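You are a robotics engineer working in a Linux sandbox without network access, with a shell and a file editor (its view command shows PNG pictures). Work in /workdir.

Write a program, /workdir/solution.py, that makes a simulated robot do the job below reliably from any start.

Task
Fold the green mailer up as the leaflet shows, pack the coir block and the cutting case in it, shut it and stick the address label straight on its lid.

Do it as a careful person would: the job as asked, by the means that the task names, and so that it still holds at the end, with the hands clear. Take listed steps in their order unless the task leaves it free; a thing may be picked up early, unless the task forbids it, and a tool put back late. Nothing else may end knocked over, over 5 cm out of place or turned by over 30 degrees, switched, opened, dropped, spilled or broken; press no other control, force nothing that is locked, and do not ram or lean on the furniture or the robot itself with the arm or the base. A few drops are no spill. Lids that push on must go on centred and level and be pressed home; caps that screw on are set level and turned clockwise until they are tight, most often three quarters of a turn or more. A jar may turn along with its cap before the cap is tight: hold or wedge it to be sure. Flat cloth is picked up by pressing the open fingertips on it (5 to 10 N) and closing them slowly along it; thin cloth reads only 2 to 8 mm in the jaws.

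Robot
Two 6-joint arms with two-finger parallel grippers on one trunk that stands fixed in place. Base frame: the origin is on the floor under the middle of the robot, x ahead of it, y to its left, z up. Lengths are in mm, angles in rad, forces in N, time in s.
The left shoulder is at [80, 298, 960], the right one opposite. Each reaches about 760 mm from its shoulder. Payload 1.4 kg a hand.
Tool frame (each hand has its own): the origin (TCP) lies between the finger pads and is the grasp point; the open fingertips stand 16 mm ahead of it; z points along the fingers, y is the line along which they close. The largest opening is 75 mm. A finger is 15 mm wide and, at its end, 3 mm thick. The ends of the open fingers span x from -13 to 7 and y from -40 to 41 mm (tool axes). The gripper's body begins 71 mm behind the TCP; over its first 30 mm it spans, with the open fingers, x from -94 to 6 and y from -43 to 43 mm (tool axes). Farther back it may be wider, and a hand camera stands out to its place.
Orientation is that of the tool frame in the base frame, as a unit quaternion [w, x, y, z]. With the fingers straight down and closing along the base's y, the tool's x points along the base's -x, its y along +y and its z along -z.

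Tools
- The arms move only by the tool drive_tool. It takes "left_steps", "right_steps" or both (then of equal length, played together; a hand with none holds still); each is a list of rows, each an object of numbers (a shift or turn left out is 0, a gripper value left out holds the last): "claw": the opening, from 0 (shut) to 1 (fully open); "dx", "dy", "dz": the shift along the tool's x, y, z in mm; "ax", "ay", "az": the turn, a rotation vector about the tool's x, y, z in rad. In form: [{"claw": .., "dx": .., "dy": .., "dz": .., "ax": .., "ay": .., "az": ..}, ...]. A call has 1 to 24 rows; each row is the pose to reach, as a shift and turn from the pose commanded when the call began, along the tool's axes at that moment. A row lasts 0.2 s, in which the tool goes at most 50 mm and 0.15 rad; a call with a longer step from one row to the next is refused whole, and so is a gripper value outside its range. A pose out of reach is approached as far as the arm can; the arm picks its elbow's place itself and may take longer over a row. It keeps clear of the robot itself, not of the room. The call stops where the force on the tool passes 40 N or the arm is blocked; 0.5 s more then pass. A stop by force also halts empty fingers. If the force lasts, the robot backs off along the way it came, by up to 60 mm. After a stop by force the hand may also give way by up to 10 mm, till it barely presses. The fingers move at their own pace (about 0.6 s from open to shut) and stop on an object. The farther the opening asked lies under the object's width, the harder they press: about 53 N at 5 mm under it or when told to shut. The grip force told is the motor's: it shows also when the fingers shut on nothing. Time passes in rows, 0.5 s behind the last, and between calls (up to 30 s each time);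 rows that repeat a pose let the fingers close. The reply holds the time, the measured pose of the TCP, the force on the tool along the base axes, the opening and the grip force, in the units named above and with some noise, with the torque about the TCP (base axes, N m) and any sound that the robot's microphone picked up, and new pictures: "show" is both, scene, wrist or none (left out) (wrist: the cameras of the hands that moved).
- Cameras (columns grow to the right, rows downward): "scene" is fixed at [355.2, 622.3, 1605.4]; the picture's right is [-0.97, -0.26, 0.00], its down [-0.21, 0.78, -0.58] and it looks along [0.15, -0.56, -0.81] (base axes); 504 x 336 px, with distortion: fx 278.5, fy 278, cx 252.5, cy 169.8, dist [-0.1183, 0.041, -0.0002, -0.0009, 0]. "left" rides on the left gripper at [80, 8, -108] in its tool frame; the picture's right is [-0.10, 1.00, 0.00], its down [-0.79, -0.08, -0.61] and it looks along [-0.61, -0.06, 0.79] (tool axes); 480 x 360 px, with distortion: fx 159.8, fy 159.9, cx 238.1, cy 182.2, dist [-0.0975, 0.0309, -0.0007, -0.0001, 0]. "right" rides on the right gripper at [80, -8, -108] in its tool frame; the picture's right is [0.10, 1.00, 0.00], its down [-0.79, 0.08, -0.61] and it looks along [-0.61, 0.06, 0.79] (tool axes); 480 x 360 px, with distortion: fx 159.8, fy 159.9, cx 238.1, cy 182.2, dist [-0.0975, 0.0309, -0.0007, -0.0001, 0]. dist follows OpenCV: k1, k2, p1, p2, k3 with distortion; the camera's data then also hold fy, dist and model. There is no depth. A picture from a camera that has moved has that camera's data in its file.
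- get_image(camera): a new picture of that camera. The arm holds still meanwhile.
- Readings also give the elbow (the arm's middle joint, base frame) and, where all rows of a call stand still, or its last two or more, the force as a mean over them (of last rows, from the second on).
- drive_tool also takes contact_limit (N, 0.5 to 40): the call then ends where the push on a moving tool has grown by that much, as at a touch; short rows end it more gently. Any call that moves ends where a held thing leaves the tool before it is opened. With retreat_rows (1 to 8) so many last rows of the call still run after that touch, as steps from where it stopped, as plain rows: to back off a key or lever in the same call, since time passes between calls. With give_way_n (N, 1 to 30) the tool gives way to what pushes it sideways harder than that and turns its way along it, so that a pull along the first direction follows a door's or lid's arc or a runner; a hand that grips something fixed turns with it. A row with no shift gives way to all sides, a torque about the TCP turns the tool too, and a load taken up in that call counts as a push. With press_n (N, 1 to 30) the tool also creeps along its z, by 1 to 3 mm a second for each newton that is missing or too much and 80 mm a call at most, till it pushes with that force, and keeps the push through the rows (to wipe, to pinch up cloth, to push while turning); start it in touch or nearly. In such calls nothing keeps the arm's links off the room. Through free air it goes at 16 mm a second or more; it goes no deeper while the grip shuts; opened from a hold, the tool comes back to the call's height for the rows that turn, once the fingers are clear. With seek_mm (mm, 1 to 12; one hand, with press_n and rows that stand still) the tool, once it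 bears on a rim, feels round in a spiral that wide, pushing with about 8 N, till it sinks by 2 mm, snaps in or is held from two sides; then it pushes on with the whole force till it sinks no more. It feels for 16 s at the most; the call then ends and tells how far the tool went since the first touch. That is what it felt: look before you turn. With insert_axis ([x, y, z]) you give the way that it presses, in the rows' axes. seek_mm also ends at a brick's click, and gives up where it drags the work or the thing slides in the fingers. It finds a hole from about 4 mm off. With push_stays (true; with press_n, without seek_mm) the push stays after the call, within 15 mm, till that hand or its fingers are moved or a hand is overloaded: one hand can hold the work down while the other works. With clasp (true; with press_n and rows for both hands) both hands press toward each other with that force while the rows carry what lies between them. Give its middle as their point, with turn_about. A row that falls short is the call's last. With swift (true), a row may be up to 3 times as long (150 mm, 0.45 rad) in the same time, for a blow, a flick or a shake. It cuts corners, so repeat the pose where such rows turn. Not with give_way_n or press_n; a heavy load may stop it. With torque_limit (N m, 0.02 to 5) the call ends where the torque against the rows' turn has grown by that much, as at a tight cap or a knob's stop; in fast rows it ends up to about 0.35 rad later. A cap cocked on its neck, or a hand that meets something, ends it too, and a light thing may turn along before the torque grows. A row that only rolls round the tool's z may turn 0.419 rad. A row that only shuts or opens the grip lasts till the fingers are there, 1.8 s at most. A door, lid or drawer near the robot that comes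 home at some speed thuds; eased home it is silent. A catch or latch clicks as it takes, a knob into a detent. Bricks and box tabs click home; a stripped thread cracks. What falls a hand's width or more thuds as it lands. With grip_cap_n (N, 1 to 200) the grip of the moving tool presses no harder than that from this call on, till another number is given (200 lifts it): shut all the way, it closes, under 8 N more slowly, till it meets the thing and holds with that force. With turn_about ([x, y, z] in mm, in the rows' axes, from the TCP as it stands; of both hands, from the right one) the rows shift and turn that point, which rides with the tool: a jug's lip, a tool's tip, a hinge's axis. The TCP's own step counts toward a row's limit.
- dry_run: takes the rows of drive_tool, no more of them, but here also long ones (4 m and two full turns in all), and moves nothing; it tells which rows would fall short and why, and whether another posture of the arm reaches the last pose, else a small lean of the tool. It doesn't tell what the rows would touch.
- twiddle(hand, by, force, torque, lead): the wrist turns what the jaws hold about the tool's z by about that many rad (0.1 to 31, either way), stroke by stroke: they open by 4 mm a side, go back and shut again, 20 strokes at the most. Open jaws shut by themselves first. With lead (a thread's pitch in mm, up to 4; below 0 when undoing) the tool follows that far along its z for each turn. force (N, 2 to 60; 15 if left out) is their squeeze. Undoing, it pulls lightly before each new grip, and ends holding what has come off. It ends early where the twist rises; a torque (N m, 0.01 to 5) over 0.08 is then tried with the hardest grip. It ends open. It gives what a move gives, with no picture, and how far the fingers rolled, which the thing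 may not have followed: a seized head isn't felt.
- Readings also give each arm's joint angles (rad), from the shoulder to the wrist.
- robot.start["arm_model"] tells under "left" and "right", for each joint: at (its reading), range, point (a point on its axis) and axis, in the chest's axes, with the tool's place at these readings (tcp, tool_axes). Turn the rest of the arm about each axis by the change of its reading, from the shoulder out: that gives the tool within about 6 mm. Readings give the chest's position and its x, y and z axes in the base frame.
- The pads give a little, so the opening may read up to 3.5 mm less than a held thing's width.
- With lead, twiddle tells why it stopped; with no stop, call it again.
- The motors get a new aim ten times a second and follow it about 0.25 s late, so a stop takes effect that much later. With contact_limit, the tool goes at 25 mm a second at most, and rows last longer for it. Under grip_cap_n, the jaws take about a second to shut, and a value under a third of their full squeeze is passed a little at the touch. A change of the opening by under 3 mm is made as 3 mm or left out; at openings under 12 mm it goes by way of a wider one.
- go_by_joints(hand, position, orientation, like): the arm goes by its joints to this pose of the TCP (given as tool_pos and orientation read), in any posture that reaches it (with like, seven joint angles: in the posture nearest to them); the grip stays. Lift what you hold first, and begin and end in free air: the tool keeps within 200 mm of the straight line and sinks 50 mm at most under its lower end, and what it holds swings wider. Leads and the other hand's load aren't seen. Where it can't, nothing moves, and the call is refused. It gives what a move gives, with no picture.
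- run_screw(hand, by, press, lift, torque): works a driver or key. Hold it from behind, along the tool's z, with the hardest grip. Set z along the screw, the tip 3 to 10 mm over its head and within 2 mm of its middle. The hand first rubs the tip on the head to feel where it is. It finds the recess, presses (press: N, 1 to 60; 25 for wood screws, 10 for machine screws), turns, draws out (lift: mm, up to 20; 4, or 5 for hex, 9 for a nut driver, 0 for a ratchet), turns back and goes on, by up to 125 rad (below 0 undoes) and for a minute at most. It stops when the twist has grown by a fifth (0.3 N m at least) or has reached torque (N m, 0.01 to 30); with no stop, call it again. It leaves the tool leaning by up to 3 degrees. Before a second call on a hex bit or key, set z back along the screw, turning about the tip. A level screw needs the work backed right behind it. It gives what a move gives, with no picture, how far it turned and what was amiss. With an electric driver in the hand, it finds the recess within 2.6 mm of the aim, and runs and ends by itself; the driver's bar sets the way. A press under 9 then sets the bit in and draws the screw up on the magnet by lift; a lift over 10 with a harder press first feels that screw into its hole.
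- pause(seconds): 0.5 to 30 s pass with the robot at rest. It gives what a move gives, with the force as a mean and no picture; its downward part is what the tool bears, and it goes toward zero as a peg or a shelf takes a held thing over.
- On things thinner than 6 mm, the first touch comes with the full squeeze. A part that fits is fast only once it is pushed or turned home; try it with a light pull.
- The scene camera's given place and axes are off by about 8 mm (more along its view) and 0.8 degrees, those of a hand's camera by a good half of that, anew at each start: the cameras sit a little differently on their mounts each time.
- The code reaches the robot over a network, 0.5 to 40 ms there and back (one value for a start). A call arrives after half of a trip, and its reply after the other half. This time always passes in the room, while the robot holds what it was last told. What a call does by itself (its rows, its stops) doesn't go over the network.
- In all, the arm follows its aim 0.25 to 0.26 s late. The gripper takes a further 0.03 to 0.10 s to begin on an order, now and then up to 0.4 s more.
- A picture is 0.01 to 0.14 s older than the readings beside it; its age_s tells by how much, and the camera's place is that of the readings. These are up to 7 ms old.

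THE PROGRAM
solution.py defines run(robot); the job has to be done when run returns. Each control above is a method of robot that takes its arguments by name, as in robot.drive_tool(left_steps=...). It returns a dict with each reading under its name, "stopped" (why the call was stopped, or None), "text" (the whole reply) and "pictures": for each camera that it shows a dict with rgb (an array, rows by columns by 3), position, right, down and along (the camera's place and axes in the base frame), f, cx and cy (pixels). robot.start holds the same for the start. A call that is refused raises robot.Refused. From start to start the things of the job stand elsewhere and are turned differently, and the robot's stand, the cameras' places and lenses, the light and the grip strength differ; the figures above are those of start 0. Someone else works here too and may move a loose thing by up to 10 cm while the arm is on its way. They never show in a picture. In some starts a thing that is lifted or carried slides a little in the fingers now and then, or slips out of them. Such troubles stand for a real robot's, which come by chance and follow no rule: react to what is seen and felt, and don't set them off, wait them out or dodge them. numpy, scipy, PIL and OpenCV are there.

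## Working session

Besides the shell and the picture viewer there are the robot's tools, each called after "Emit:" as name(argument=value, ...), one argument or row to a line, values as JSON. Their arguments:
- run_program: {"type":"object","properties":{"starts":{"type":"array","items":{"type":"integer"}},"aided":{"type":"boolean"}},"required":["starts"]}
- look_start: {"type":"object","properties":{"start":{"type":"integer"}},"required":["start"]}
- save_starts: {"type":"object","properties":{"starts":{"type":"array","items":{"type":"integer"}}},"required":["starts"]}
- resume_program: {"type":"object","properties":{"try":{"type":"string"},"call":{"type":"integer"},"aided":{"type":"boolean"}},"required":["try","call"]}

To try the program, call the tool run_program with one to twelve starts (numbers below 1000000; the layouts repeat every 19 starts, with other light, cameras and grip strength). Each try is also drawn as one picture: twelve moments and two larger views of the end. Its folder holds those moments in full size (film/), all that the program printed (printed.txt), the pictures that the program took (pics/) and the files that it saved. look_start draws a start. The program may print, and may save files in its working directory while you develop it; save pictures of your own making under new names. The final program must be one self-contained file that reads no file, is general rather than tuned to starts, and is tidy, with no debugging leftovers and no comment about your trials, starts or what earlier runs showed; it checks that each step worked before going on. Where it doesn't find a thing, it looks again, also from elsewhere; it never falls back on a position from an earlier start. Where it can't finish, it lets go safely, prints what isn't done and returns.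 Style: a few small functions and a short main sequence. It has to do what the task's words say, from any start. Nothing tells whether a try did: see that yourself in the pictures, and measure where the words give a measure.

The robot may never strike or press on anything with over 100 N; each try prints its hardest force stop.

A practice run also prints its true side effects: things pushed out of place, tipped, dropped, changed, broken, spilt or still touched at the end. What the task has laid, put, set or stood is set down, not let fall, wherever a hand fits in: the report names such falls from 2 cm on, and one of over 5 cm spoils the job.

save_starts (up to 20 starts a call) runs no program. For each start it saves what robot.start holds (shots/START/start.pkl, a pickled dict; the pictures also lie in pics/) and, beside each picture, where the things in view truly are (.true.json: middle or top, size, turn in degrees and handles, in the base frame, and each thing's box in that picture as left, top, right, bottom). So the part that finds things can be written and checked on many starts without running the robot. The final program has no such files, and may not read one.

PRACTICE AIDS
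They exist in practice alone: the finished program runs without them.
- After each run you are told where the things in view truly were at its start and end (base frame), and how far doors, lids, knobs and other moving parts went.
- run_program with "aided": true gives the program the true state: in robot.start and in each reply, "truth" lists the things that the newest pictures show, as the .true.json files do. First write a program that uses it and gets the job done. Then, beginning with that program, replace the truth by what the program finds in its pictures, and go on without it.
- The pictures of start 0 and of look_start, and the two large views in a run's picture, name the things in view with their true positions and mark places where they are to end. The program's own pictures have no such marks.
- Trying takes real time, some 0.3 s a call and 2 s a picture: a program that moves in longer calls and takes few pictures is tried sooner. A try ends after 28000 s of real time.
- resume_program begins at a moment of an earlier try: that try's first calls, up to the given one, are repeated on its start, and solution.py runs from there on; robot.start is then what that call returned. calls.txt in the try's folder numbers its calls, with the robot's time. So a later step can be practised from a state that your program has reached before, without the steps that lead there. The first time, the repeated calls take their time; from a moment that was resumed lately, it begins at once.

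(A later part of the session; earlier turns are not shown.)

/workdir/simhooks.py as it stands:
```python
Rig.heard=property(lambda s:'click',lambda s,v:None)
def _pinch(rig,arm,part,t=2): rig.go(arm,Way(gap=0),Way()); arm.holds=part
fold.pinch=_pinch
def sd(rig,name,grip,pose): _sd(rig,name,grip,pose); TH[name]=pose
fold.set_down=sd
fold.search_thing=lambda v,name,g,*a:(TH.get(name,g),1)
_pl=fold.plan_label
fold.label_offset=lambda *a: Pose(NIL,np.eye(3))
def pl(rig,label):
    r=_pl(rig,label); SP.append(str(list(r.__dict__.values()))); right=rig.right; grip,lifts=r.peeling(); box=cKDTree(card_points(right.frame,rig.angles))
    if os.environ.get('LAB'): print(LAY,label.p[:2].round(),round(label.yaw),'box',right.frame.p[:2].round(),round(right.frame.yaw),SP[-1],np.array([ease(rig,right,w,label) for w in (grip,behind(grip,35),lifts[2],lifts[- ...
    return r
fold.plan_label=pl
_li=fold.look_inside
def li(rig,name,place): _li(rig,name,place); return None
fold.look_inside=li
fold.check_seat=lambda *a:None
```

```bash
cd /workdir && ./b '' && (for p in 0,1,2,3,4,5 6,7,8,9,10,11 12,13,14,15,16,17,18; do ./sim.py $p > tmp/sim_${p%%,*}.txt 2>&1 & done; wait; cat tmp/sim_0.txt tmp/sim_6.txt tmp/sim_12.txt | cut -c1-200 | tail -40); tail -3 solution.py | cut -c1-200; grep -n "^CFG" solution.py
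```

```text
pick:977<park:1012 lfix 5:11fin-
fold_front:1222<<module>:77 llow 6:12 7:12 8:12 9:12 10:12 11:12
bend_flap:1705<tuck_flap:1723 gap 6:22 7:22 8:22 9:22 10:22 11:22
bend_flap:1705<tuck_flap:1724 gap 6:18 7:18 8:18 9:18 10:18 11:18
bend_flap:1705<tuck_flap:1725 gap 6:19 7:19 8:19 9:19 10:19 11:19
tuck_flap:1726<shut_lid:1737 gap 6:21 7:21 8:21 9:21 10:21 11:21
peel:1816<take_label:1840 rfix 6:6tip+ 7:6tip- 8:5tip+ 9:5tip+ 10:5fin- 11:6tip-
peel:1817<take_label:1840 rfix 6:-1tip+ 7:-1tip- 8:-0tip+ 9:-0tip+ 10:-1tip- 11:-1tip-
peel:1818<take_label:1840 rfix 6:3tip+ 7:2tip- 8:6tip- 9:6tip- 10:1tip- 11:2tip-
travel:673<find_thing:923 rslack 7:2j3 7:2j3 9:2j3 9:2j3 10:2j3 10:2j3 11:2j3 11:2j3
raise_side:1362<roll_side:1391 rfix 8:11motor
travel:673<lay_label:1863 gap 9:23
travel:673<rock_blank:1154 ltrunk 10:12
rock_blank:1155<take_front:1167 ltrunk 10:12
settle:691<rock_blank:1156 ltrunk 10:13
rock_blank:1157<take_front:1167 ltrunk 10:13
rock_blank:1160<take_front:1167 ltrunk 10:12
travel:673<find_thing:923 rslack 12:2j3 12:2j3 13:2j3 13:2j3 14:2j3 14:2j3 16:2j3 16:2j3 17:2j3
fold_front:1222<<module>:77 llow 12:12 13:12 14:12 15:12 16:12 17:12 18:12
bend_flap:1705<tuck_flap:1723 gap 12:22 13:22 14:22 15:22 16:22 17:22 18:22
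bend_flap:1705<tuck_flap:1724 gap 12:18 13:18 14:18 15:18 16:18 17:18 18:18
bend_flap:1705<tuck_flap:1725 gap 12:19 13:19 14:19 15:19 16:19 17:19 18:19
tuck_flap:1726<shut_lid:1737 gap 12:21 13:21 14:21 15:21 16:21 17:21 18:21
peel:1816<take_label:1840 rfix 12:6tip+ 13:6tip+ 14:5fin- 15:5tip+ 16:6tip- 17:6tip+ 18:6tip+
peel:1817<take_label:1840 rfix 12:-1tip+ 13:-1tip+ 14:-0tip- 15:0tip+ 16:-1tip- 17:0tip+ 18:0tip+
peel:1818<take_label:1840 rfix 12:2tip+ 13:2tip+ 14:2tip- 15:5tip+ 16:2tip- 17:3tip+ 18:3tip+
travel:673<hover:959 lslack 13:1j2 14:2j3
pick:975<park:1012 lslack 13:2j2
settle:691<pick:976 lslack 13:3j2
travel:673<rock_blank:1149 rfix 13:10fin-
rock_blank:1158<take_front:1167 rfix 13:10plate
travel:673<find_thing:923 lslack 14:2j3 14:2j3 17:2j3 17:2j3
smooth_label:1919<<module>:77 lslack 14:1j2
travel:673<rock_blank:1154 ltrunk 15:11 18:14
rock_blank:1155<take_front:1167 ltrunk 15:11 18:14
settle:691<rock_blank:1156 ltrunk 15:14
rock_blank:1157<take_front:1167 ltrunk 15:14
rock_blank:1160<take_front:1167 ltrunk 15:11 18:14
travel:673<lay_label:1863 gap 15:17 17:23 18:24
bring:989<park:1013 lfix 18:12tip+
_mt0 = measure_table
def measure_table(rig, views): _mt0(rig, views); say('table', round(rig.edge), round(rig.end))
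exec(CFG.get('hack', ''))
2007:CFG = dict(quiet=('travel','survey','rest','stroke','park','settle','pick','bring','set_down'), )
```

```bash
cd /workdir && grep -c TROUBLE tmp/sim_0.txt tmp/sim_6.txt tmp/sim_12.txt; grep -hE "TROUBLE|Trace|Error" tmp/sim_*.txt | head
```

```text
tmp/sim_0.txt:0
tmp/sim_6.txt:0
tmp/sim_12.txt:0
```

Emit:
run_program(
  starts=[20,22,23,25,26,28,30,33,34,36],
  aided=true,
)

```text
start 20: the program ran to its end; ended at 1141 s after 557 calls; force stops 0; side effects: none; picture: runs/098_start20/film.png
truly, at the start (base frame, mm): green mailer middle [459.0, 185.0, 736.0], turned -107.0 degrees; coir block middle [328.0, 377.0, 743.0], turned 101.0 degrees; green mailer inside top [463.0, 184.0, 738.0], turned -107.0 degrees; cutting case middle [597.0, 492.0, 743.0], turned -92.0 degrees; address label middle [519.0, -181.0, 810.0], turned -115.0 degrees; green mailer right front ear middle [350.0, 98.0, 736.0], turned to -0.0 degrees (shut 90.0, open 0.0); green mailer right inner wall middle [404.0, 3.0, 736.0], turned to -0.0 degrees (shut 90.0, open 0.0); green mailer right wall top middle [413.0, 33.0, 736.0], turned to -0.0 degrees (shut 90.0, open 0.0); green mailer right outer wall middle [423.0, 65.0, 736.0], turned to -0.0 degrees (shut 90.0, open 0.0); green mailer front wall middle [382.0, 208.0, 736.0], turned to 0.0 degrees (shut 90.0, open 0.0); green mailer left front ear middle [417.0, 318.0, 736.0], turned to -0.0 degrees (shut 90.0, open 0.0); green mailer right back ear middle [502.0, 52.0, 736.0], turned to 0.0 degrees (shut 90.0, open 0.0); green mailer left outer wall middle [496.0, 305.0, 736.0], turned to -0.0 degrees (shut 90.0, open 0.0); green mailer left wall top middle [505.0,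 336.0, 736.0], turned to -0.0 degrees (shut 90.0, open 0.0); green mailer left inner wall middle [515.0, 367.0, 736.0], turned to -0.0 degrees (shut 90.0, open 0.0); green mailer back wall middle [537.0, 161.0, 736.0], turned to -0.0 degrees (shut 90.0, open 0.0)
truly, at the end (base frame, mm): green mailer inside top [482.0, -4.0, 738.0], turned -86.0 degrees; address label middle [477.0, -6.0, 795.0], turned -87.0 degrees; label feeder middle [563.0, -201.0, 772.0], turned -115.0 degrees; green mailer left wall top middle [471.0, 88.0, 796.0], turned to 86.7 degrees (shut 90.0, open 0.0); green mailer right wall top middle [485.0, -97.0, 795.0], turned to 93.9 degrees (shut 90.0, open 0.0); green mailer right front ear middle [456.0, -99.0, 765.0], turned to 89.4 degrees (shut 90.0, open 0.0); green mailer left front ear middle [442.0, 86.0, 765.0], turned to 89.4 degrees (shut 90.0, open 0.0); green mailer left outer wall middle [471.0, 91.0, 766.0], turned to 89.5 degrees (shut 90.0, open 0.0); green mailer right outer wall middle [485.0, -100.0, 766.0], turned to 89.6 degrees (shut 90.0, open 0.0); green mailer left inner wall middle [471.0, 84.0, 767.0], turned to 92.6 degrees (shut 90.0, open 0.0); green mailer right inner wall middle [485.0, -93.0, 766.0], turned to 85.4 degrees (shut 90.0, open 0.0); green mailer right lid wing middle [486.0, -89.0, 772.0], turned to 89.0 degrees (shut 90.0, open 0.0)
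truly, parts that move: green mailer right front ear turns from 90 (shut) to 0 (open) degrees: -0 at the start, -31.9 to 150.8 on the way, 89.4 at the end; green mailer right inner wall turns from 90 (shut) to 0 (open) degrees: -0 at the start, -0 to 110.6 on the way, 85.4 at the end; green mailer right wall top turns from 90 (shut) to 0 (open) degrees: -0 at the start, -0.1 to 99 on the way, 93.9 at the end; green mailer right outer wall turns from 90 (shut) to 0 (open) degrees: -0 at the start, -0 to 90.4 on the way, 89.6 at the end; green mailer front wall turns from 90 (shut) to 0 (open) degrees: 0 at the start, 0 to 149.7 on the way, 89.3 at the end; green mailer left front ear turns from 90 (shut) to 0 (open) degrees: -0 at the start, -31.9 to 152.4 on the way, 89.4 at the end; green mailer right back ear turns from 90 (shut) to 0 (open) degrees: 0 at the start, -1.1 to 158.7 on the way, 89.5 at the end; green mailer left outer wall turns from 90 (shut) to 0 (open) degrees: -0 at the start, -5.3 to 90.4 on the way, 89.5 at the end
fold_wings: the right wing did not stay in
fold_wings: the right wing did not stay in
fold_wings: the right wing did not stay in
fold_wings: the right wing did not stay in

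start 22: the program ran to its end; ended at 830 s after 398 calls; force stops 0; side effects: none; picture: runs/098_start22/film.png
truly, at the start (base frame, mm): green mailer middle [493.0, 11.0, 736.0], turned -86.0 degrees; coir block middle [382.0, 247.0, 743.0], turned 113.0 degrees; green mailer inside top [497.0, 12.0, 738.0], turned -86.0 degrees; cutting case middle [548.0, 414.0, 743.0], turned -24.0 degrees; address label middle [489.0, -334.0, 810.0], turned -73.0 degrees; green mailer left front ear middle [405.0, 120.0, 736.0], turned to -0.0 degrees (shut 90.0, open 0.0); green mailer right front ear middle [422.0, -109.0, 736.0], turned to -0.0 degrees (shut 90.0, open 0.0); green mailer front wall middle [412.0, 5.0, 736.0], turned to 0.0 degrees (shut 90.0, open 0.0); green mailer left inner wall middle [478.0, 201.0, 736.0], turned to -0.0 degrees (shut 90.0, open 0.0); green mailer left wall top middle [481.0, 169.0, 736.0], turned to -0.0 degrees (shut 90.0, open 0.0); green mailer left outer wall middle [483.0, 137.0, 736.0], turned to -0.0 degrees (shut 90.0, open 0.0); green mailer right outer wall middle [502.0, -114.0, 736.0], turned to -0.0 degrees (shut 90.0, open 0.0); green mailer right wall top middle [504.0, -146.0, 736.0], turned to -0.0 degrees (shut 90.0, open 0.0); green mailer right inner wall middle [507.0, -178.0, 736.0], turned to -0.0 degrees (shut 90.0, open 0.0); green mailer left back ear middle [563.0, 132.0, 736.0], turned to 0.0 degrees (shut 90.0, open 0.0); green mailer right back ear middle [581.0, -97.0, 736.0], turned to 0.0 degrees (shut 90.0, open 0.0)
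truly, at the end (base frame, mm): green mailer inside top [488.0, -40.0, 738.0], turned -86.0 degrees; address label middle [484.0, -41.0, 795.0], turned -84.0 degrees; label feeder middle [535.0, -320.0, 772.0], turned -73.0 degrees; green mailer right wall top middle [491.0, -133.0, 796.0], turned to 86.1 degrees (shut 90.0, open 0.0); green mailer right outer wall middle [492.0, -136.0, 766.0], turned to 89.5 degrees (shut 90.0, open 0.0); green mailer right inner wall middle [491.0, -129.0, 767.0], turned to 93.1 degrees (shut 90.0, open 0.0); green mailer right lid wing middle [492.0, -123.0, 772.0], turned to 93.1 degrees (shut 90.0, open 0.0); green mailer left wall top middle [478.0, 52.0, 796.0], turned to 88.7 degrees (shut 90.0, open 0.0); green mailer front wall middle [433.0, -44.0, 766.0], turned to 89.3 degrees (shut 90.0, open 0.0); green mailer tuck flap middle [436.0, -44.0, 765.0], turned to 88.1 degrees (shut 90.0, open 0.0); green mailer left front ear middle [448.0, 50.0, 765.0], turned to 89.4 degrees (shut 90.0, open 0.0); green mailer lid middle [485.0, -40.0, 793.0], turned to 91.5 degrees (shut 90.0, open 0.0); green mailer left outer wall middle [477.0, 56.0, 766.0], turned to 89.5 degrees (shut 90.0, open 0.0); green mailer left inner wall middle [478.0, 49.0, 767.0], turned to 90.6 degrees (shut 90.0, open 0.0)
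truly, parts that move: green mailer left front ear turns from 90 (shut) to 0 (open) degrees: -0 at the start, -31.3 to 154.6 on the way, 89.4 at the end; green mailer right front ear turns from 90 (shut) to 0 (open) degrees: -0 at the start, -31.3 to 151.6 on the way, 89.4 at the end; green mailer front wall turns from 90 (shut) to 0 (open) degrees: 0 at the start, 0 to 149.6 on the way, 89.3 at the end; green mailer left inner wall turns from 90 (shut) to 0 (open) degrees: -0 at the start, -2.5 to 109.6 on the way, 90.6 at the end; green mailer left wall top turns from 90 (shut) to 0 (open) degrees: -0 at the start, -4.1 to 99.5 on the way, 88.7 at the end; green mailer left outer wall turns from 90 (shut) to 0 (open) degrees: -0 at the start, -5.7 to 90.4 on the way, 89.5 at the end; green mailer right outer wall turns from 90 (shut) to 0 (open) degrees: -0 at the start, -0 to 90.4 on the way, 89.5 at the end; green mailer right wall top turns from 90 (shut) to 0 (open) degrees: -0 at the start, -0 to 98 on the way, 86.1 at the end

start 23: the program ran to its end; ended at 960 s after 466 calls; force stops 0; side effects: none; picture: runs/098_start23/film.png
truly, at the start (base frame, mm): green mailer middle [491.0, 171.0, 736.0], turned -161.0 degrees; coir block middle [415.0, 470.0, 743.0], turned 130.0 degrees; green mailer inside top [492.0, 167.0, 738.0], turned -161.0 degrees; cutting case middle [574.0, 413.0, 743.0], turned 163.0 degrees; address label middle [378.0, -250.0, 810.0], turned -98.0 degrees; green mailer right front ear middle [356.0, 208.0, 736.0], turned to -0.0 degrees (shut 90.0, open 0.0); green mailer right inner wall middle [311.0, 108.0, 736.0], turned to -0.0 degrees (shut 90.0, open 0.0); green mailer right back ear middle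 [409.0, 58.0, 736.0], turned to 0.0 degrees (shut 90.0, open 0.0); green mailer right wall top middle [341.0, 119.0, 736.0], turned to -0.0 degrees (shut 90.0, open 0.0); green mailer right lid wing middle [444.0, -16.0, 736.0], turned to 0.0 degrees (shut 90.0, open 0.0); green mailer right outer wall middle [372.0, 129.0, 736.0], turned to -0.0 degrees (shut 90.0, open 0.0); green mailer front wall middle [464.0, 247.0, 736.0], turned to 0.0 degrees (shut 90.0, open 0.0); label feeder middle [426.0, -257.0, 772.0], turned -98.0 degrees; green mailer back wall middle [518.0, 94.0, 736.0], turned to -0.0 degrees (shut 90.0, open 0.0); green mailer lid middle [544.0, 19.0, 736.0], turned to -0.0 degrees (shut 90.0, open 0.0); green mailer left front ear middle [573.0, 284.0, 736.0], turned to -0.0 degrees (shut 90.0, open 0.0)
truly, at the end (base frame, mm): green mailer inside top [478.0, -8.0, 738.0], turned -83.0 degrees; address label middle [470.0, -16.0, 795.0], turned -81.0 degrees; label feeder middle [426.0, -257.0, 772.0], turned -99.0 degrees; green mailer right wall top middle [485.0, -100.0, 796.0], turned to 86.6 degrees (shut 90.0, open 0.0); green mailer left wall top middle [462.0, 84.0, 795.0], turned to 91.1 degrees (shut 90.0, open 0.0); green mailer left front ear middle [433.0, 80.0, 765.0], turned to 89.4 degrees (shut 90.0, open 0.0); green mailer right outer wall middle [486.0, -103.0, 766.0], turned to 89.5 degrees (shut 90.0, open 0.0); green mailer left outer wall middle [461.0, 87.0, 766.0], turned to 89.5 degrees (shut 90.0, open 0.0); green mailer right inner wall middle [485.0, -96.0, 767.0], turned to 92.7 degrees (shut 90.0, open 0.0); green mailer left inner wall middle [462.0, 80.0, 767.0], turned to 88.2 degrees (shut 90.0, open 0.0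); green mailer right lid wing middle [485.0, -91.0, 772.0], turned to 92.7 degrees (shut 90.0, open 0.0)
truly, parts that move: green mailer right front ear turns from 90 (shut) to 0 (open) degrees: -0 at the start, -32.2 to 151.4 on the way, 89.4 at the end; green mailer right inner wall turns from 90 (shut) to 0 (open) degrees: -0 at the start, -0 to 110.9 on the way, 92.7 at the end; green mailer right back ear turns from 90 (shut) to 0 (open) degrees: 0 at the start, -1.2 to 158.6 on the way, 89.5 at the end; green mailer right wall top turns from 90 (shut) to 0 (open) degrees: -0 at the start, -0 to 98.2 on the way, 86.6 at the end; green mailer right lid wing turns from 90 (shut) to 0 (open) degrees: 0 at the start, 0 to 157.8 on the way, 92.7 at the end; green mailer right outer wall turns from 90 (shut) to 0 (open) degrees: -0 at the start, -0 to 90.4 on the way, 89.5 at the end; green mailer front wall turns from 90 (shut) to 0 (open) degrees: 0 at the start, 0 to 149.8 on the way, 89.3 at the end; green mailer back wall turns from 90 (shut) to 0 (open) degrees: -0 at the start, -0 to 138.9 on the way, 91.2 at the end
pack_block: the coir block was not found
pack_block: the coir block was not found
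pack_block: the coir block was not found

start 25: the program ran to its end; ended at 812 s after 399 calls; force stops 0; side effects: none; picture: runs/098_start25/film.png
truly, at the start (base frame, mm): green mailer middle [459.0, 78.0, 736.0], turned -75.0 degrees; coir block middle [420.0, 384.0, 743.0], turned 107.0 degrees; green mailer inside top [463.0, 79.0, 738.0], turned -75.0 degrees; cutting case middle [588.0, 373.0, 743.0], turned -63.0 degrees; address label middle [423.0, -266.0, 810.0], turned -103.0 degrees; green mailer right front ear middle [412.0, -54.0, 736.0], turned to -0.0 degrees (shut 90.0, open 0.0); green mailer left inner wall middle [409.0, 261.0, 736.0], turned to -0.0 degrees (shut 90.0, open 0.0); green mailer left wall top middle [417.0, 231.0, 736.0], turned to -0.0 degrees (shut 90.0, open 0.0); green mailer left front ear middle [352.0, 168.0, 736.0], turned to -0.0 degrees (shut 90.0, open 0.0); green mailer left outer wall middle [426.0, 199.0, 736.0], turned to -0.0 degrees (shut 90.0, open 0.0); green mailer front wall middle [381.0, 57.0, 736.0], turned to 0.0 degrees (shut 90.0, open 0.0); green mailer right outer wall middle [492.0, -43.0, 736.0], turned to -0.0 degrees (shut 90.0, open 0.0); green mailer right wall top middle [501.0, -75.0, 736.0], turned to -0.0 degrees (shut 90.0, open 0.0); green mailer right inner wall middle [509.0, -106.0, 736.0], turned to -0.0 degrees (shut 90.0, open 0.0); label feeder middle [470.0, -277.0, 772.0], turned -103.0 degrees; green mailer left back ear middle [505.0, 210.0, 736.0], turned to 0.0 degrees (shut 90.0, open 0.0)
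truly, at the end (base frame, mm): green mailer middle [494.0, 10.0, 736.0], turned -118.0 degrees; coir block middle [479.0, -3.0, 746.0], turned 63.0 degrees; green mailer inside top [497.0, 8.0, 738.0], turned -118.0 degrees; cutting case middle [495.0, 25.0, 763.0], turned -116.0 degrees; address label middle [423.0, -266.0, 810.0], turned -103.0 degrees; label feeder middle [470.0, -277.0, 772.0], turned -103.0 degrees; green mailer right lid wing middle [456.0, -65.0, 820.0], turned to 92.0 degrees (shut 90.0, open 0.0); green mailer right wall top middle [450.0, -72.0, 796.0], turned to 89.0 degrees (shut 90.0, open 0.0); green mailer right outer wall middle [449.0, -75.0, 766.0], turned to 89.5 degrees (shut 90.0, open 0.0); green mailer tuck flap middle [460.0, 28.0, 866.0], turned to 64.4 degrees (shut 90.0, open 0.0); green mailer left lid wing middle [534.0, 79.0, 821.0], turned to 103.5 degrees (shut 90.0, open 0.0); green mailer left wall top middle [537.0, 92.0, 796.0], turned to 85.9 degrees (shut 90.0, open 0.0); green mailer right inner wall middle [452.0, -69.0, 767.0], turned to 90.3 degrees (shut 90.0, open 0.0); green mailer left outer wall middle [539.0, 95.0, 766.0], turned to 89.5 degrees (shut 90.0, open 0.0); green mailer left inner wall middle [535.0, 88.0, 767.0], turned to 93.3 degrees (shut 90.0, open 0.0); green mailer front wall middle [448.0, 34.0, 766.0], turned to 89.5 degrees (shut 90.0, open 0.0)
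truly, parts that move: green mailer right front ear turns from 90 (shut) to 0 (open) degrees: -0 at the start, -30.1 to 150.8 on the way, 89.4 at the end; green mailer left inner wall turns from 90 (shut) to 0 (open) degrees: -0 at the start, -4.1 to 110.2 on the way, 93.3 at the end; green mailer left wall top turns from 90 (shut) to 0 (open) degrees: -0 at the start, -4.2 to 99.4 on the way, 85.9 at the end; green mailer left front ear turns from 90 (shut) to 0 (open) degrees: -0 at the start, -30.1 to 155.1 on the way, 89.4 at the end; green mailer left outer wall turns from 90 (shut) to 0 (open) degrees: -0 at the start, -4.9 to 90.4 on the way, 89.5 at the end; green mailer front wall turns from 90 (shut) to 0 (open) degrees: 0 at the start, 0 to 149.3 on the way, 89.5 at the end; green mailer right outer wall turns from 90 (shut) to 0 (open) degrees: -0 at the start, -0.5 to 90.4 on the way, 89.5 at the end; green mailer right wall top turns from 90 (shut) to 0 (open) degrees: -0 at the start, -0 to 98.6 on the way, 89 at the end
shut_lid: the lid did not stay shut
shut_lid: the lid is not in the left hand
shut_lid: the left arm cannot reach [563. 144. 839.]
shut_lid: the left arm cannot reach [565. 143. 838.]
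shut_lid: the left arm cannot reach [565. 143. 839.]
GAVE UP shut_lid

start 26: the program ran to its end; ended at 539 s after 246 calls; force stops 0; side effects: none; picture: runs/098_start26/film.png
truly, at the start (base frame, mm): green mailer middle [480.0, 72.0, 736.0], turned -80.0 degrees; coir block middle [536.0, 462.0, 743.0], turned 24.0 degrees; green mailer inside top [484.0, 72.0, 738.0], turned -80.0 degrees; cutting case middle [569.0, 329.0, 743.0], turned 177.0 degrees; address label middle [472.0, -315.0, 810.0], turned -74.0 degrees; green mailer left front ear middle [382.0, 171.0, 736.0], turned to -0.0 degrees (shut 90.0, open 0.0); green mailer left wall top middle [453.0, 228.0, 736.0], turned to -0.0 degrees (shut 90.0, open 0.0); green mailer left inner wall middle [448.0, 259.0, 736.0], turned to -0.0 degrees (shut 90.0, open 0.0); green mailer right front ear middle [421.0, -55.0, 736.0], turned to -0.0 degrees (shut 90.0, open 0.0); green mailer left outer wall middle [459.0, 195.0, 736.0], turned to -0.0 degrees (shut 90.0, open 0.0); green mailer front wall middle [401.0, 58.0, 736.0], turned to -0.0 degrees (shut 90.0, open 0.0); green mailer right outer wall middle [502.0, -52.0, 736.0], turned to -0.0 degrees (shut 90.0, open 0.0); green mailer left back ear middle [539.0, 198.0, 736.0], turned to 0.0 degrees (shut 90.0, open 0.0); green mailer right wall top middle [507.0, -84.0, 736.0], turned to -0.0 degrees (shut 90.0, open 0.0); green mailer right inner wall middle [513.0, -116.0, 736.0], turned to -0.0 degrees (shut 90.0, open 0.0); green mailer back wall middle [560.0, 85.0, 736.0], turned to -0.0 degrees (shut 90.0, open 0.0)
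truly, at the end (base frame, mm): green mailer middle [223.0, -4.0, 126.0], turned 73.0 degrees; coir block middle [529.0, 500.0, 743.0], turned 90.0 degrees; green mailer inside top [227.0, -5.0, 127.0], turned 73.0 degrees; cutting case middle [426.0, 501.0, 743.0], turned -91.0 degrees; address label middle [472.0, -315.0, 810.0], turned -74.0 degrees; label feeder middle [519.0, -302.0, 772.0], turned -74.0 degrees
truly, parts that move: green mailer left front ear turns from 90 (shut) to 0 (open) degrees: -0 at the start, -29.9 to -0 on the way, -12.3 at the end; green mailer left wall top turns from 90 (shut) to 0 (open) degrees: -0 at the start, -5.1 to -0 on the way, -1.1 at the end; green mailer left inner wall turns from 90 (shut) to 0 (open) degrees: -0 at the start, -3.4 to -0 on the way, -0.5 at the end; green mailer right front ear turns from 90 (shut) to 0 (open) degrees: -0 at the start, -29.9 to 152.8 on the way, 89.4 at the end; green mailer left outer wall turns from 90 (shut) to 0 (open) degrees: -0 at the start, -5 to 1.8 on the way, 0.4 at the end; green mailer front wall turns from 90 (shut) to 0 (open) degrees: -0 at the start, -0 to 149.2 on the way, 88.6 at the end; green mailer right outer wall turns from 90 (shut) to 0 (open) degrees: -0 at the start, -0.3 to 90.4 on the way, 89.5 at the end; green mailer left back ear turns from 90 (shut) to 0 (open) degrees: 0 at the start, -6 to 0 on the way, -1.2 at the end
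fold_right_side: stopped in row 3 (right hand): the arm was blocked; the commanded pose is now the measured one
fold_right_side: the mailer was not seen
fold_right_side: the mailer was not seen
fold_right_side: the mailer was not seen
fold_right_side: the mailer was not seen
GAVE UP fold_right_side

start 28: the program ran to its end; ended at 990 s after 455 calls; force stops 0; side effects: swap label is still touched; picture: runs/098_start28/film.png
truly, at the start (base frame, mm): green mailer middle [451.0, -16.0, 736.0], turned -31.0 degrees; coir block middle [349.0, 460.0, 743.0], turned 127.0 degrees; green mailer inside top [453.0, -13.0, 738.0], turned -31.0 degrees; cutting case middle [415.0, 337.0, 743.0], turned 20.0 degrees; address label middle [329.0, -313.0, 810.0], turned -102.0 degrees; green mailer left front ear middle [311.0, -25.0, 736.0], turned to -0.0 degrees (shut 90.0, open 0.0); green mailer left outer wall middle [344.0, 49.0, 736.0], turned to -0.0 degrees (shut 90.0, open 0.0); green mailer left wall top middle [315.0, 66.0, 736.0], turned to -0.0 degrees (shut 90.0, open 0.0); green mailer front wall middle [409.0, -85.0, 736.0], turned to 0.0 degrees (shut 90.0, open 0.0); green mailer left inner wall middle [288.0, 82.0, 736.0], turned to -0.0 degrees (shut 90.0, open 0.0); green mailer left back ear middle [394.0, 111.0, 736.0], turned to 0.0 degrees (shut 90.0, open 0.0); green mailer left lid wing middle [443.0, 176.0, 736.0], turned to 0.0 degrees (shut 90.0, open 0.0); green mailer back wall middle [493.0, 53.0, 736.0], turned to -0.0 degrees (shut 90.0, open 0.0); green mailer right front ear middle [508.0, -144.0, 736.0], turned to -0.0 degrees (shut 90.0, open 0.0); label feeder middle [376.0, -323.0, 772.0], turned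 -102.0 degrees; green mailer right outer wall middle [558.0, -81.0, 736.0], turned to -0.0 degrees (shut 90.0, open 0.0)
truly, at the end (base frame, mm): green mailer middle [439.0, 208.0, 736.0], turned -104.0 degrees; address label middle [327.0, -405.0, 919.0], turned -153.0 degrees; green mailer tuck flap middle [432.0, 210.0, 900.0], turned to -42.9 degrees (shut 90.0, open 0.0); label feeder middle [376.0, -323.0, 772.0], turned -102.0 degrees; green mailer left lid wing middle [463.0, 290.0, 822.0], turned to 88.1 degrees (shut 90.0, open 0.0); green mailer left outer wall middle [462.0, 301.0, 766.0], turned to 89.5 degrees (shut 90.0, open 0.0); green mailer left inner wall middle [460.0, 294.0, 767.0], turned to 92.4 degrees (shut 90.0, open 0.0); green mailer lid middle [459.0, 203.0, 835.0], turned to 36.9 degrees (shut 90.0, open 0.0); green mailer front wall middle [389.0, 220.0, 766.0], turned to 90.6 degrees (shut 90.0, open 0.0); green mailer right lid wing middle [421.0, 125.0, 822.0], turned to 88.0 degrees (shut 90.0, open 0.0); green mailer back wall middle [488.0, 196.0, 766.0], turned to 90.6 degrees (shut 90.0, open 0.0); green mailer right wall top middle [416.0, 118.0, 796.0], turned to 88.1 degrees (shut 90.0, open 0.0); green mailer right outer wall middle [415.0, 115.0, 766.0], turned to 89.5 degrees (shut 90.0, open 0.0)
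truly, parts that move: green mailer left front ear turns from 90 (shut) to 0 (open) degrees: -0 at the start, -29.8 to 156.1 on the way, 89.4 at the end; green mailer left outer wall turns from 90 (shut) to 0 (open) degrees: -0 at the start, -5.1 to 90.4 on the way, 89.5 at the end; green mailer left wall top turns from 90 (shut) to 0 (open) degrees: -0 at the start, -4.7 to 99.3 on the way, 86.9 at the end; green mailer front wall turns from 90 (shut) to 0 (open) degrees: 0 at the start, 0 to 149.2 on the way, 90.6 at the end; green mailer left inner wall turns from 90 (shut) to 0 (open) degrees: -0 at the start, -4.5 to 110 on the way, 92.4 at the end; green mailer left back ear turns from 90 (shut) to 0 (open) degrees: 0 at the start, -6 to 159.3 on the way, 89.4 at the end; green mailer left lid wing turns from 90 (shut) to 0 (open) degrees: 0 at the start, 0 to 172 on the way, 88.1 at the end; green mailer back wall turns from 90 (shut) to 0 (open) degrees: -0 at the start, -0 to 138.7 on the way, 90.6 at the end
shut_lid: the lid did not stay shut
stick_label: the label was not seen over the lid
stick_label: the mailer was not seen
stick_label: the mailer was not seen
stick_label: the mailer was not seen
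stick_label: the mailer was not seen
GAVE UP stick_label

start 30: the program ran to its end; ended at 818 s after 398 calls; force stops 0; side effects: none; picture: runs/098_start30/film.png
truly, at the start (base frame, mm): green mailer middle [405.0, 69.0, 736.0], turned -94.0 degrees; coir block middle [408.0, 389.0, 743.0], turned 51.0 degrees; green mailer inside top [409.0, 69.0, 738.0], turned -94.0 degrees; cutting case middle [583.0, 403.0, 743.0], turned 32.0 degrees; address label middle [457.0, -289.0, 810.0], turned -53.0 degrees; green mailer right front ear middle [317.0, -39.0, 736.0], turned to -0.0 degrees (shut 90.0, open 0.0); green mailer front wall middle [325.0, 75.0, 736.0], turned to 0.0 degrees (shut 90.0, open 0.0); green mailer left front ear middle [335.0, 190.0, 736.0], turned to -0.0 degrees (shut 90.0, open 0.0); green mailer left inner wall middle [420.0, 259.0, 736.0], turned to -0.0 degrees (shut 90.0, open 0.0); green mailer left wall top middle [418.0, 227.0, 736.0], turned to -0.0 degrees (shut 90.0, open 0.0); green mailer right outer wall middle [396.0, -56.0, 736.0], turned to -0.0 degrees (shut 90.0, open 0.0); green mailer right wall top middle [393.0, -89.0, 736.0], turned to -0.0 degrees (shut 90.0, open 0.0); green mailer left outer wall middle [415.0, 194.0, 736.0], turned to -0.0 degrees (shut 90.0, open 0.0); green mailer right inner wall middle [391.0, -121.0, 736.0], turned to -0.0 degrees (shut 90.0, open 0.0); green mailer right back ear middle [476.0, -52.0, 736.0], turned to 0.0 degrees (shut 90.0, open 0.0); green mailer left back ear middle [494.0, 177.0, 736.0], turned to 0.0 degrees (shut 90.0, open 0.0)
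truly, at the end (base frame, mm): green mailer inside top [469.0, -3.0, 738.0], turned -86.0 degrees; address label middle [463.0, -4.0, 795.0], turned -87.0 degrees; label feeder middle [496.0, -260.0, 772.0], turned -53.0 degrees; green mailer left wall top middle [458.0, 89.0, 796.0], turned to 88.6 degrees (shut 90.0, open 0.0); green mailer right wall top middle [471.0, -96.0, 796.0], turned to 89.5 degrees (shut 90.0, open 0.0); green mailer left front ear middle [429.0, 87.0, 765.0], turned to 89.4 degrees (shut 90.0, open 0.0); green mailer left outer wall middle [458.0, 92.0, 766.0], turned to 89.5 degrees (shut 90.0, open 0.0); green mailer right outer wall middle [471.0, -99.0, 766.0], turned to 89.5 degrees (shut 90.0, open 0.0); green mailer left inner wall middle [459.0, 85.0, 767.0], turned to 90.7 degrees (shut 90.0, open 0.0); green mailer right inner wall middle [471.0, -92.0, 767.0], turned to 89.8 degrees (shut 90.0, open 0.0); green mailer right lid wing middle [471.0, -87.0, 772.0], turned to 93.2 degrees (shut 90.0, open 0.0)
truly, parts that move: green mailer right front ear turns from 90 (shut) to 0 (open) degrees: -0 at the start, -31.4 to 154 on the way, 89.4 at the end; green mailer front wall turns from 90 (shut) to 0 (open) degrees: 0 at the start, 0 to 149.6 on the way, 89.3 at the end; green mailer left front ear turns from 90 (shut) to 0 (open) degrees: -0 at the start, -31.4 to 155.5 on the way, 89.4 at the end; green mailer left inner wall turns from 90 (shut) to 0 (open) degrees: -0 at the start, -2.2 to 110.2 on the way, 90.7 at the end; green mailer left wall top turns from 90 (shut) to 0 (open) degrees: -0 at the start, -3.9 to 99.4 on the way, 88.6 at the end; green mailer right outer wall turns from 90 (shut) to 0 (open) degrees: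 -0 at the start, -0.1 to 90.4 on the way, 89.5 at the end; green mailer right wall top turns from 90 (shut) to 0 (open) degrees: -0 at the start, -0 to 98.3 on the way, 89.5 at the end; green mailer left outer wall turns from 90 (shut) to 0 (open) degrees: -0 at the start, -4.9 to 90.4 on the way, 89.5 at the end

start 33: the program ran to its end; ended at 969 s after 490 calls; force stops 0; side effects: none; picture: runs/098_start33/film.png
truly, at the start (base frame, mm): green mailer middle [436.0, -30.0, 736.0], turned -145.0 degrees; coir block middle [404.0, 190.0, 743.0], turned 94.0 degrees; green mailer inside top [439.0, -33.0, 738.0], turned -145.0 degrees; cutting case middle [535.0, 277.0, 743.0], turned 58.0 degrees; address label middle [434.0, -366.0, 810.0], turned -96.0 degrees; green mailer front wall middle [390.0, 36.0, 736.0], turned to 0.0 degrees (shut 90.0, open 0.0); green mailer right wall top middle [307.0, -121.0, 736.0], turned to -0.0 degrees (shut 90.0, open 0.0); green mailer right outer wall middle [334.0, -102.0, 736.0], turned to -0.0 degrees (shut 90.0, open 0.0); green mailer right inner wall middle [281.0, -140.0, 736.0], turned to -0.0 degrees (shut 90.0, open 0.0); green mailer right front ear middle [296.0, -31.0, 736.0], turned to -0.0 degrees (shut 90.0, open 0.0); green mailer right back ear middle [388.0, -161.0, 736.0], turned to 0.0 degrees (shut 90.0, open 0.0); green mailer left front ear middle [484.0, 101.0, 736.0], turned to -0.0 degrees (shut 90.0, open 0.0); green mailer right lid wing middle [442.0, -222.0, 736.0], turned to 0.0 degrees (shut 90.0, open 0.0); green mailer back wall middle [483.0, -96.0, 736.0], turned to -0.0 degrees (shut 90.0, open 0.0); green mailer left outer wall middle [539.0,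 42.0, 736.0], turned to -0.0 degrees (shut 90.0, open 0.0); green mailer lid middle [529.0, -161.0, 736.0], turned to -0.0 degrees (shut 90.0, open 0.0)
truly, at the end (base frame, mm): green mailer middle [531.0, -204.0, 736.0], turned -127.0 degrees; coir block middle [530.0, -202.0, 746.0], turned -126.0 degrees; cutting case middle [513.0, -223.0, 763.0], turned 54.0 degrees; address label middle [434.0, -366.0, 810.0], turned -96.0 degrees; green mailer right lid wing middle [487.0, -272.0, 824.0], turned to 97.5 degrees (shut 90.0, open 0.0); label feeder middle [481.0, -371.0, 772.0], turned -96.0 degrees; green mailer right wall top middle [476.0, -278.0, 796.0], turned to 87.3 degrees (shut 90.0, open 0.0); green mailer right outer wall middle [474.0, -281.0, 766.0], turned to 89.5 degrees (shut 90.0, open 0.0); green mailer right inner wall middle [478.0, -275.0, 767.0], turned to 92.0 degrees (shut 90.0, open 0.0); green mailer tuck flap middle [506.0, -185.0, 869.0], turned to 70.7 degrees (shut 90.0, open 0.0); green mailer lid middle [549.0, -217.0, 836.0], turned to 36.2 degrees (shut 90.0, open 0.0); green mailer front wall middle [490.0, -173.0, 766.0], turned to 89.4 degrees (shut 90.0, open 0.0); green mailer back wall middle [573.0, -234.0, 766.0], turned to 89.8 degrees (shut 90.0, open 0.0); green mailer left lid wing middle [583.0, -143.0, 824.0], turned to 103.1 degrees (shut 90.0, open 0.0); green mailer left wall top middle [587.0, -129.0, 796.0], turned to 83.8 degrees (shut 90.0, open 0.0); green mailer left inner wall middle [584.0, -132.0, 768.0], turned to 95.5 degrees (shut 90.0, open 0.0)
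truly, parts that move: green mailer front wall turns from 90 (shut) to 0 (open) degrees: 0 at the start, -0.2 to 149 on the way, 89.4 at the end; green mailer right wall top turns from 90 (shut) to 0 (open) degrees: -0 at the start, -0 to 98 on the way, 87.3 at the end; green mailer right outer wall turns from 90 (shut) to 0 (open) degrees: -0 at the start, -0 to 90.4 on the way, 89.5 at the end; green mailer right inner wall turns from 90 (shut) to 0 (open) degrees: -0 at the start, -0 to 110.6 on the way, 92 at the end; green mailer right front ear turns from 90 (shut) to 0 (open) degrees: -0 at the start, -29.1 to 153.1 on the way, 89.4 at the end; green mailer right back ear turns from 90 (shut) to 0 (open) degrees: 0 at the start, -1.2 to 157.4 on the way, 89.4 at the end; green mailer left front ear turns from 90 (shut) to 0 (open) degrees: -0 at the start, -29.1 to 155 on the way, 89.4 at the end; green mailer right lid wing turns from 90 (shut) to 0 (open) degrees: 0 at the start, 0 to 159.3 on the way, 97.5 at the end
crease_walls: a pose was out of reach
pack_block: the coir block is not in the hand
shut_lid: the lid did not stay shut
shut_lid: the lid is not in the left hand
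shut_lid: the left arm cannot reach [618. -88. 838.]
shut_lid: the left arm cannot reach [625. -88. 843.]
shut_lid: the left arm cannot reach [626. -89. 843.]
GAVE UP shut_lid

start 34: the program ran to its end; ended at 822 s after 393 calls; force stops 0; side effects: none; picture: runs/098_start34/film.png
truly, at the start (base frame, mm): green mailer middle [359.0, 78.0, 736.0], turned -86.0 degrees; coir block middle [344.0, 369.0, 743.0], turned 162.0 degrees; green mailer inside top [363.0, 78.0, 738.0], turned -86.0 degrees; cutting case middle [474.0, 422.0, 743.0], turned -11.0 degrees; address label middle [342.0, -303.0, 810.0], turned -108.0 degrees; green mailer right front ear middle [288.0, -42.0, 736.0], turned to -0.0 degrees (shut 90.0, open 0.0); green mailer left inner wall middle [345.0, 268.0, 736.0], turned to -0.0 degrees (shut 90.0, open 0.0); green mailer left wall top middle [347.0, 236.0, 736.0], turned to -0.0 degrees (shut 90.0, open 0.0); green mailer front wall middle [278.0, 72.0, 736.0], turned to 0.0 degrees (shut 90.0, open 0.0); green mailer left front ear middle [271.0, 187.0, 736.0], turned to -0.0 degrees (shut 90.0, open 0.0); green mailer right outer wall middle [368.0, -47.0, 736.0], turned to -0.0 degrees (shut 90.0, open 0.0); green mailer left outer wall middle [350.0, 203.0, 736.0], turned to -0.0 degrees (shut 90.0, open 0.0); green mailer right wall top middle [371.0, -80.0, 736.0], turned to -0.0 degrees (shut 90.0, open 0.0); green mailer right inner wall middle [373.0, -112.0, 736.0], turned to -0.0 degrees (shut 90.0, open 0.0); green mailer left back ear middle [430.0, 199.0, 736.0], turned to 0.0 degrees (shut 90.0, open 0.0); green mailer right back ear middle [447.0, -31.0, 736.0], turned to 0.0 degrees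 (shut 90.0, open 0.0)
truly, at the end (base frame, mm): green mailer inside top [472.0, -22.0, 738.0], turned -81.0 degrees; address label middle [467.0, -21.0, 795.0], turned -82.0 degrees; label feeder middle [387.0, -318.0, 772.0], turned -108.0 degrees; green mailer right wall top middle [482.0, -114.0, 796.0], turned to 87.3 degrees (shut 90.0, open 0.0); green mailer right front ear middle [453.0, -118.0, 765.0], turned to 89.4 degrees (shut 90.0, open 0.0); green mailer right outer wall middle [483.0, -117.0, 766.0], turned to 89.5 degrees (shut 90.0, open 0.0); green mailer right inner wall middle [482.0, -110.0, 767.0], turned to 92.0 degrees (shut 90.0, open 0.0); green mailer right lid wing middle [482.0, -105.0, 772.0], turned to 91.3 degrees (shut 90.0, open 0.0); green mailer left wall top middle [455.0, 69.0, 796.0], turned to 87.4 degrees (shut 90.0, open 0.0); green mailer left outer wall middle [454.0, 73.0, 766.0], turned to 89.5 degrees (shut 90.0, open 0.0); green mailer left inner wall middle [455.0, 66.0, 767.0], turned to 91.9 degrees (shut 90.0, open 0.0); green mailer front wall middle [417.0, -30.0, 766.0], turned to 89.3 degrees (shut 90.0, open 0.0); green mailer tuck flap middle [420.0, -30.0, 765.0], turned to 88.1 degrees (shut 90.0, open 0.0); green mailer lid middle [469.0, -22.0, 793.0], turned to 91.5 degrees (shut 90.0, open 0.0)
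truly, parts that move: green mailer right front ear turns from 90 (shut) to 0 (open) degrees: -0 at the start, -29.5 to 153.1 on the way, 89.4 at the end; green mailer left inner wall turns from 90 (shut) to 0 (open) degrees: -0 at the start, -2.4 to 111 on the way, 91.9 at the end; green mailer left wall top turns from 90 (shut) to 0 (open) degrees: -0 at the start, -2.8 to 99.3 on the way, 87.4 at the end; green mailer front wall turns from 90 (shut) to 0 (open) degrees: 0 at the start, 0 to 149.1 on the way, 89.3 at the end; green mailer left front ear turns from 90 (shut) to 0 (open) degrees: -0 at the start, -29.5 to 156 on the way, 89.4 at the end; green mailer right outer wall turns from 90 (shut) to 0 (open) degrees: -0 at the start, -0.5 to 90.4 on the way, 89.5 at the end; green mailer left outer wall turns from 90 (shut) to 0 (open) degrees: -0 at the start, -5.3 to 90.4 on the way, 89.5 at the end; green mailer right wall top turns from 90 (shut) to 0 (open) degrees: -0 at the start, -0 to 94.8 on the way, 87.3 at the end
smooth_label: no free way for the right arm

start 36: the program ran to its end; ended at 840 s after 399 calls; force stops 0; side effects: none; picture: runs/098_start36/film.png
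truly, at the start (base frame, mm): green mailer middle [429.0, -65.0, 736.0], turned -75.0 degrees; coir block middle [443.0, 331.0, 743.0], turned 31.0 degrees; green mailer inside top [433.0, -64.0, 738.0], turned -75.0 degrees; cutting case middle [530.0, 200.0, 743.0], turned -46.0 degrees; address label middle [409.0, -416.0, 810.0], turned -103.0 degrees; green mailer right front ear middle [382.0, -197.0, 736.0], turned to -0.0 degrees (shut 90.0, open 0.0); green mailer left inner wall middle [379.0, 119.0, 736.0], turned to -0.0 degrees (shut 90.0, open 0.0); green mailer front wall middle [351.0, -86.0, 736.0], turned to 0.0 degrees (shut 90.0, open 0.0); green mailer left wall top middle [388.0, 88.0, 736.0], turned to -0.0 degrees (shut 90.0, open 0.0); green mailer left front ear middle [322.0, 25.0, 736.0], turned to -0.0 degrees (shut 90.0, open 0.0); green mailer left outer wall middle [396.0, 56.0, 736.0], turned to -0.0 degrees (shut 90.0, open 0.0); green mailer right outer wall middle [462.0, -186.0, 736.0], turned to -0.0 degrees (shut 90.0, open 0.0); green mailer right wall top middle [470.0, -218.0, 736.0], turned to -0.0 degrees (shut 90.0, open 0.0); green mailer right inner wall middle [479.0, -249.0, 736.0], turned to -0.0 degrees (shut 90.0, open 0.0); green mailer left back ear middle [476.0, 67.0, 736.0], turned to 0.0 degrees (shut 90.0, open 0.0); green mailer right back ear middle [536.0, -155.0, 736.0], turned to 0.0 degrees (shut 90.0, open 0.0)
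truly, at the end (base frame, mm): green mailer inside top [483.0, -32.0, 738.0], turned -95.0 degrees; address label middle [480.0, -27.0, 795.0], turned -93.0 degrees; label feeder middle [456.0, -427.0, 772.0], turned -103.0 degrees; green mailer right wall top middle [472.0, -124.0, 796.0], turned to 87.7 degrees (shut 90.0, open 0.0); green mailer right outer wall middle [472.0, -127.0, 766.0], turned to 89.5 degrees (shut 90.0, open 0.0); green mailer right inner wall middle [472.0, -120.0, 767.0], turned to 91.6 degrees (shut 90.0, open 0.0); green mailer right lid wing middle [474.0, -114.0, 772.0], turned to 94.0 degrees (shut 90.0, open 0.0); green mailer left wall top middle [487.0, 61.0, 796.0], turned to 85.7 degrees (shut 90.0, open 0.0); green mailer left front ear middle [458.0, 63.0, 765.0], turned to 89.4 degrees (shut 90.0, open 0.0); green mailer left outer wall middle [487.0, 64.0, 766.0], turned to 89.5 degrees (shut 90.0, open 0.0); green mailer left inner wall middle [486.0, 57.0, 767.0], turned to 93.5 degrees (shut 90.0, open 0.0); green mailer lid middle [480.0, -32.0, 793.0], turned to 91.4 degrees (shut 90.0, open 0.0); green mailer front wall middle [428.0, -27.0, 766.0], turned to 89.2 degrees (shut 90.0, open 0.0); green mailer tuck flap middle [431.0, -28.0, 765.0], turned to 88.1 degrees (shut 90.0, open 0.0); green mailer left lid wing middle [487.0, 48.0, 772.0], turned to 103.3 degrees (shut 90.0, open 0.0)
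truly, parts that move: green mailer right front ear turns from 90 (shut) to 0 (open) degrees: -0 at the start, -28.4 to 153.6 on the way, 89.4 at the end; green mailer left inner wall turns from 90 (shut) to 0 (open) degrees: -0 at the start, -3.2 to 110.8 on the way, 93.5 at the end; green mailer front wall turns from 90 (shut) to 0 (open) degrees: 0 at the start, 0 to 148.8 on the way, 89.2 at the end; green mailer left wall top turns from 90 (shut) to 0 (open) degrees: -0 at the start, -4.9 to 99.3 on the way, 85.7 at the end; green mailer left front ear turns from 90 (shut) to 0 (open) degrees: -0 at the start, -28.4 to 154 on the way, 89.4 at the end; green mailer left outer wall turns from 90 (shut) to 0 (open) degrees: -0 at the start, -5.8 to 90.4 on the way, 89.5 at the end; green mailer right outer wall turns from 90 (shut) to 0 (open) degrees: -0 at the start, -0.3 to 90.4 on the way, 89.5 at the end; green mailer right wall top turns from 90 (shut) to 0 (open) degrees: -0 at the start, -0 to 98.5 on the way, 87.7 at the end
```

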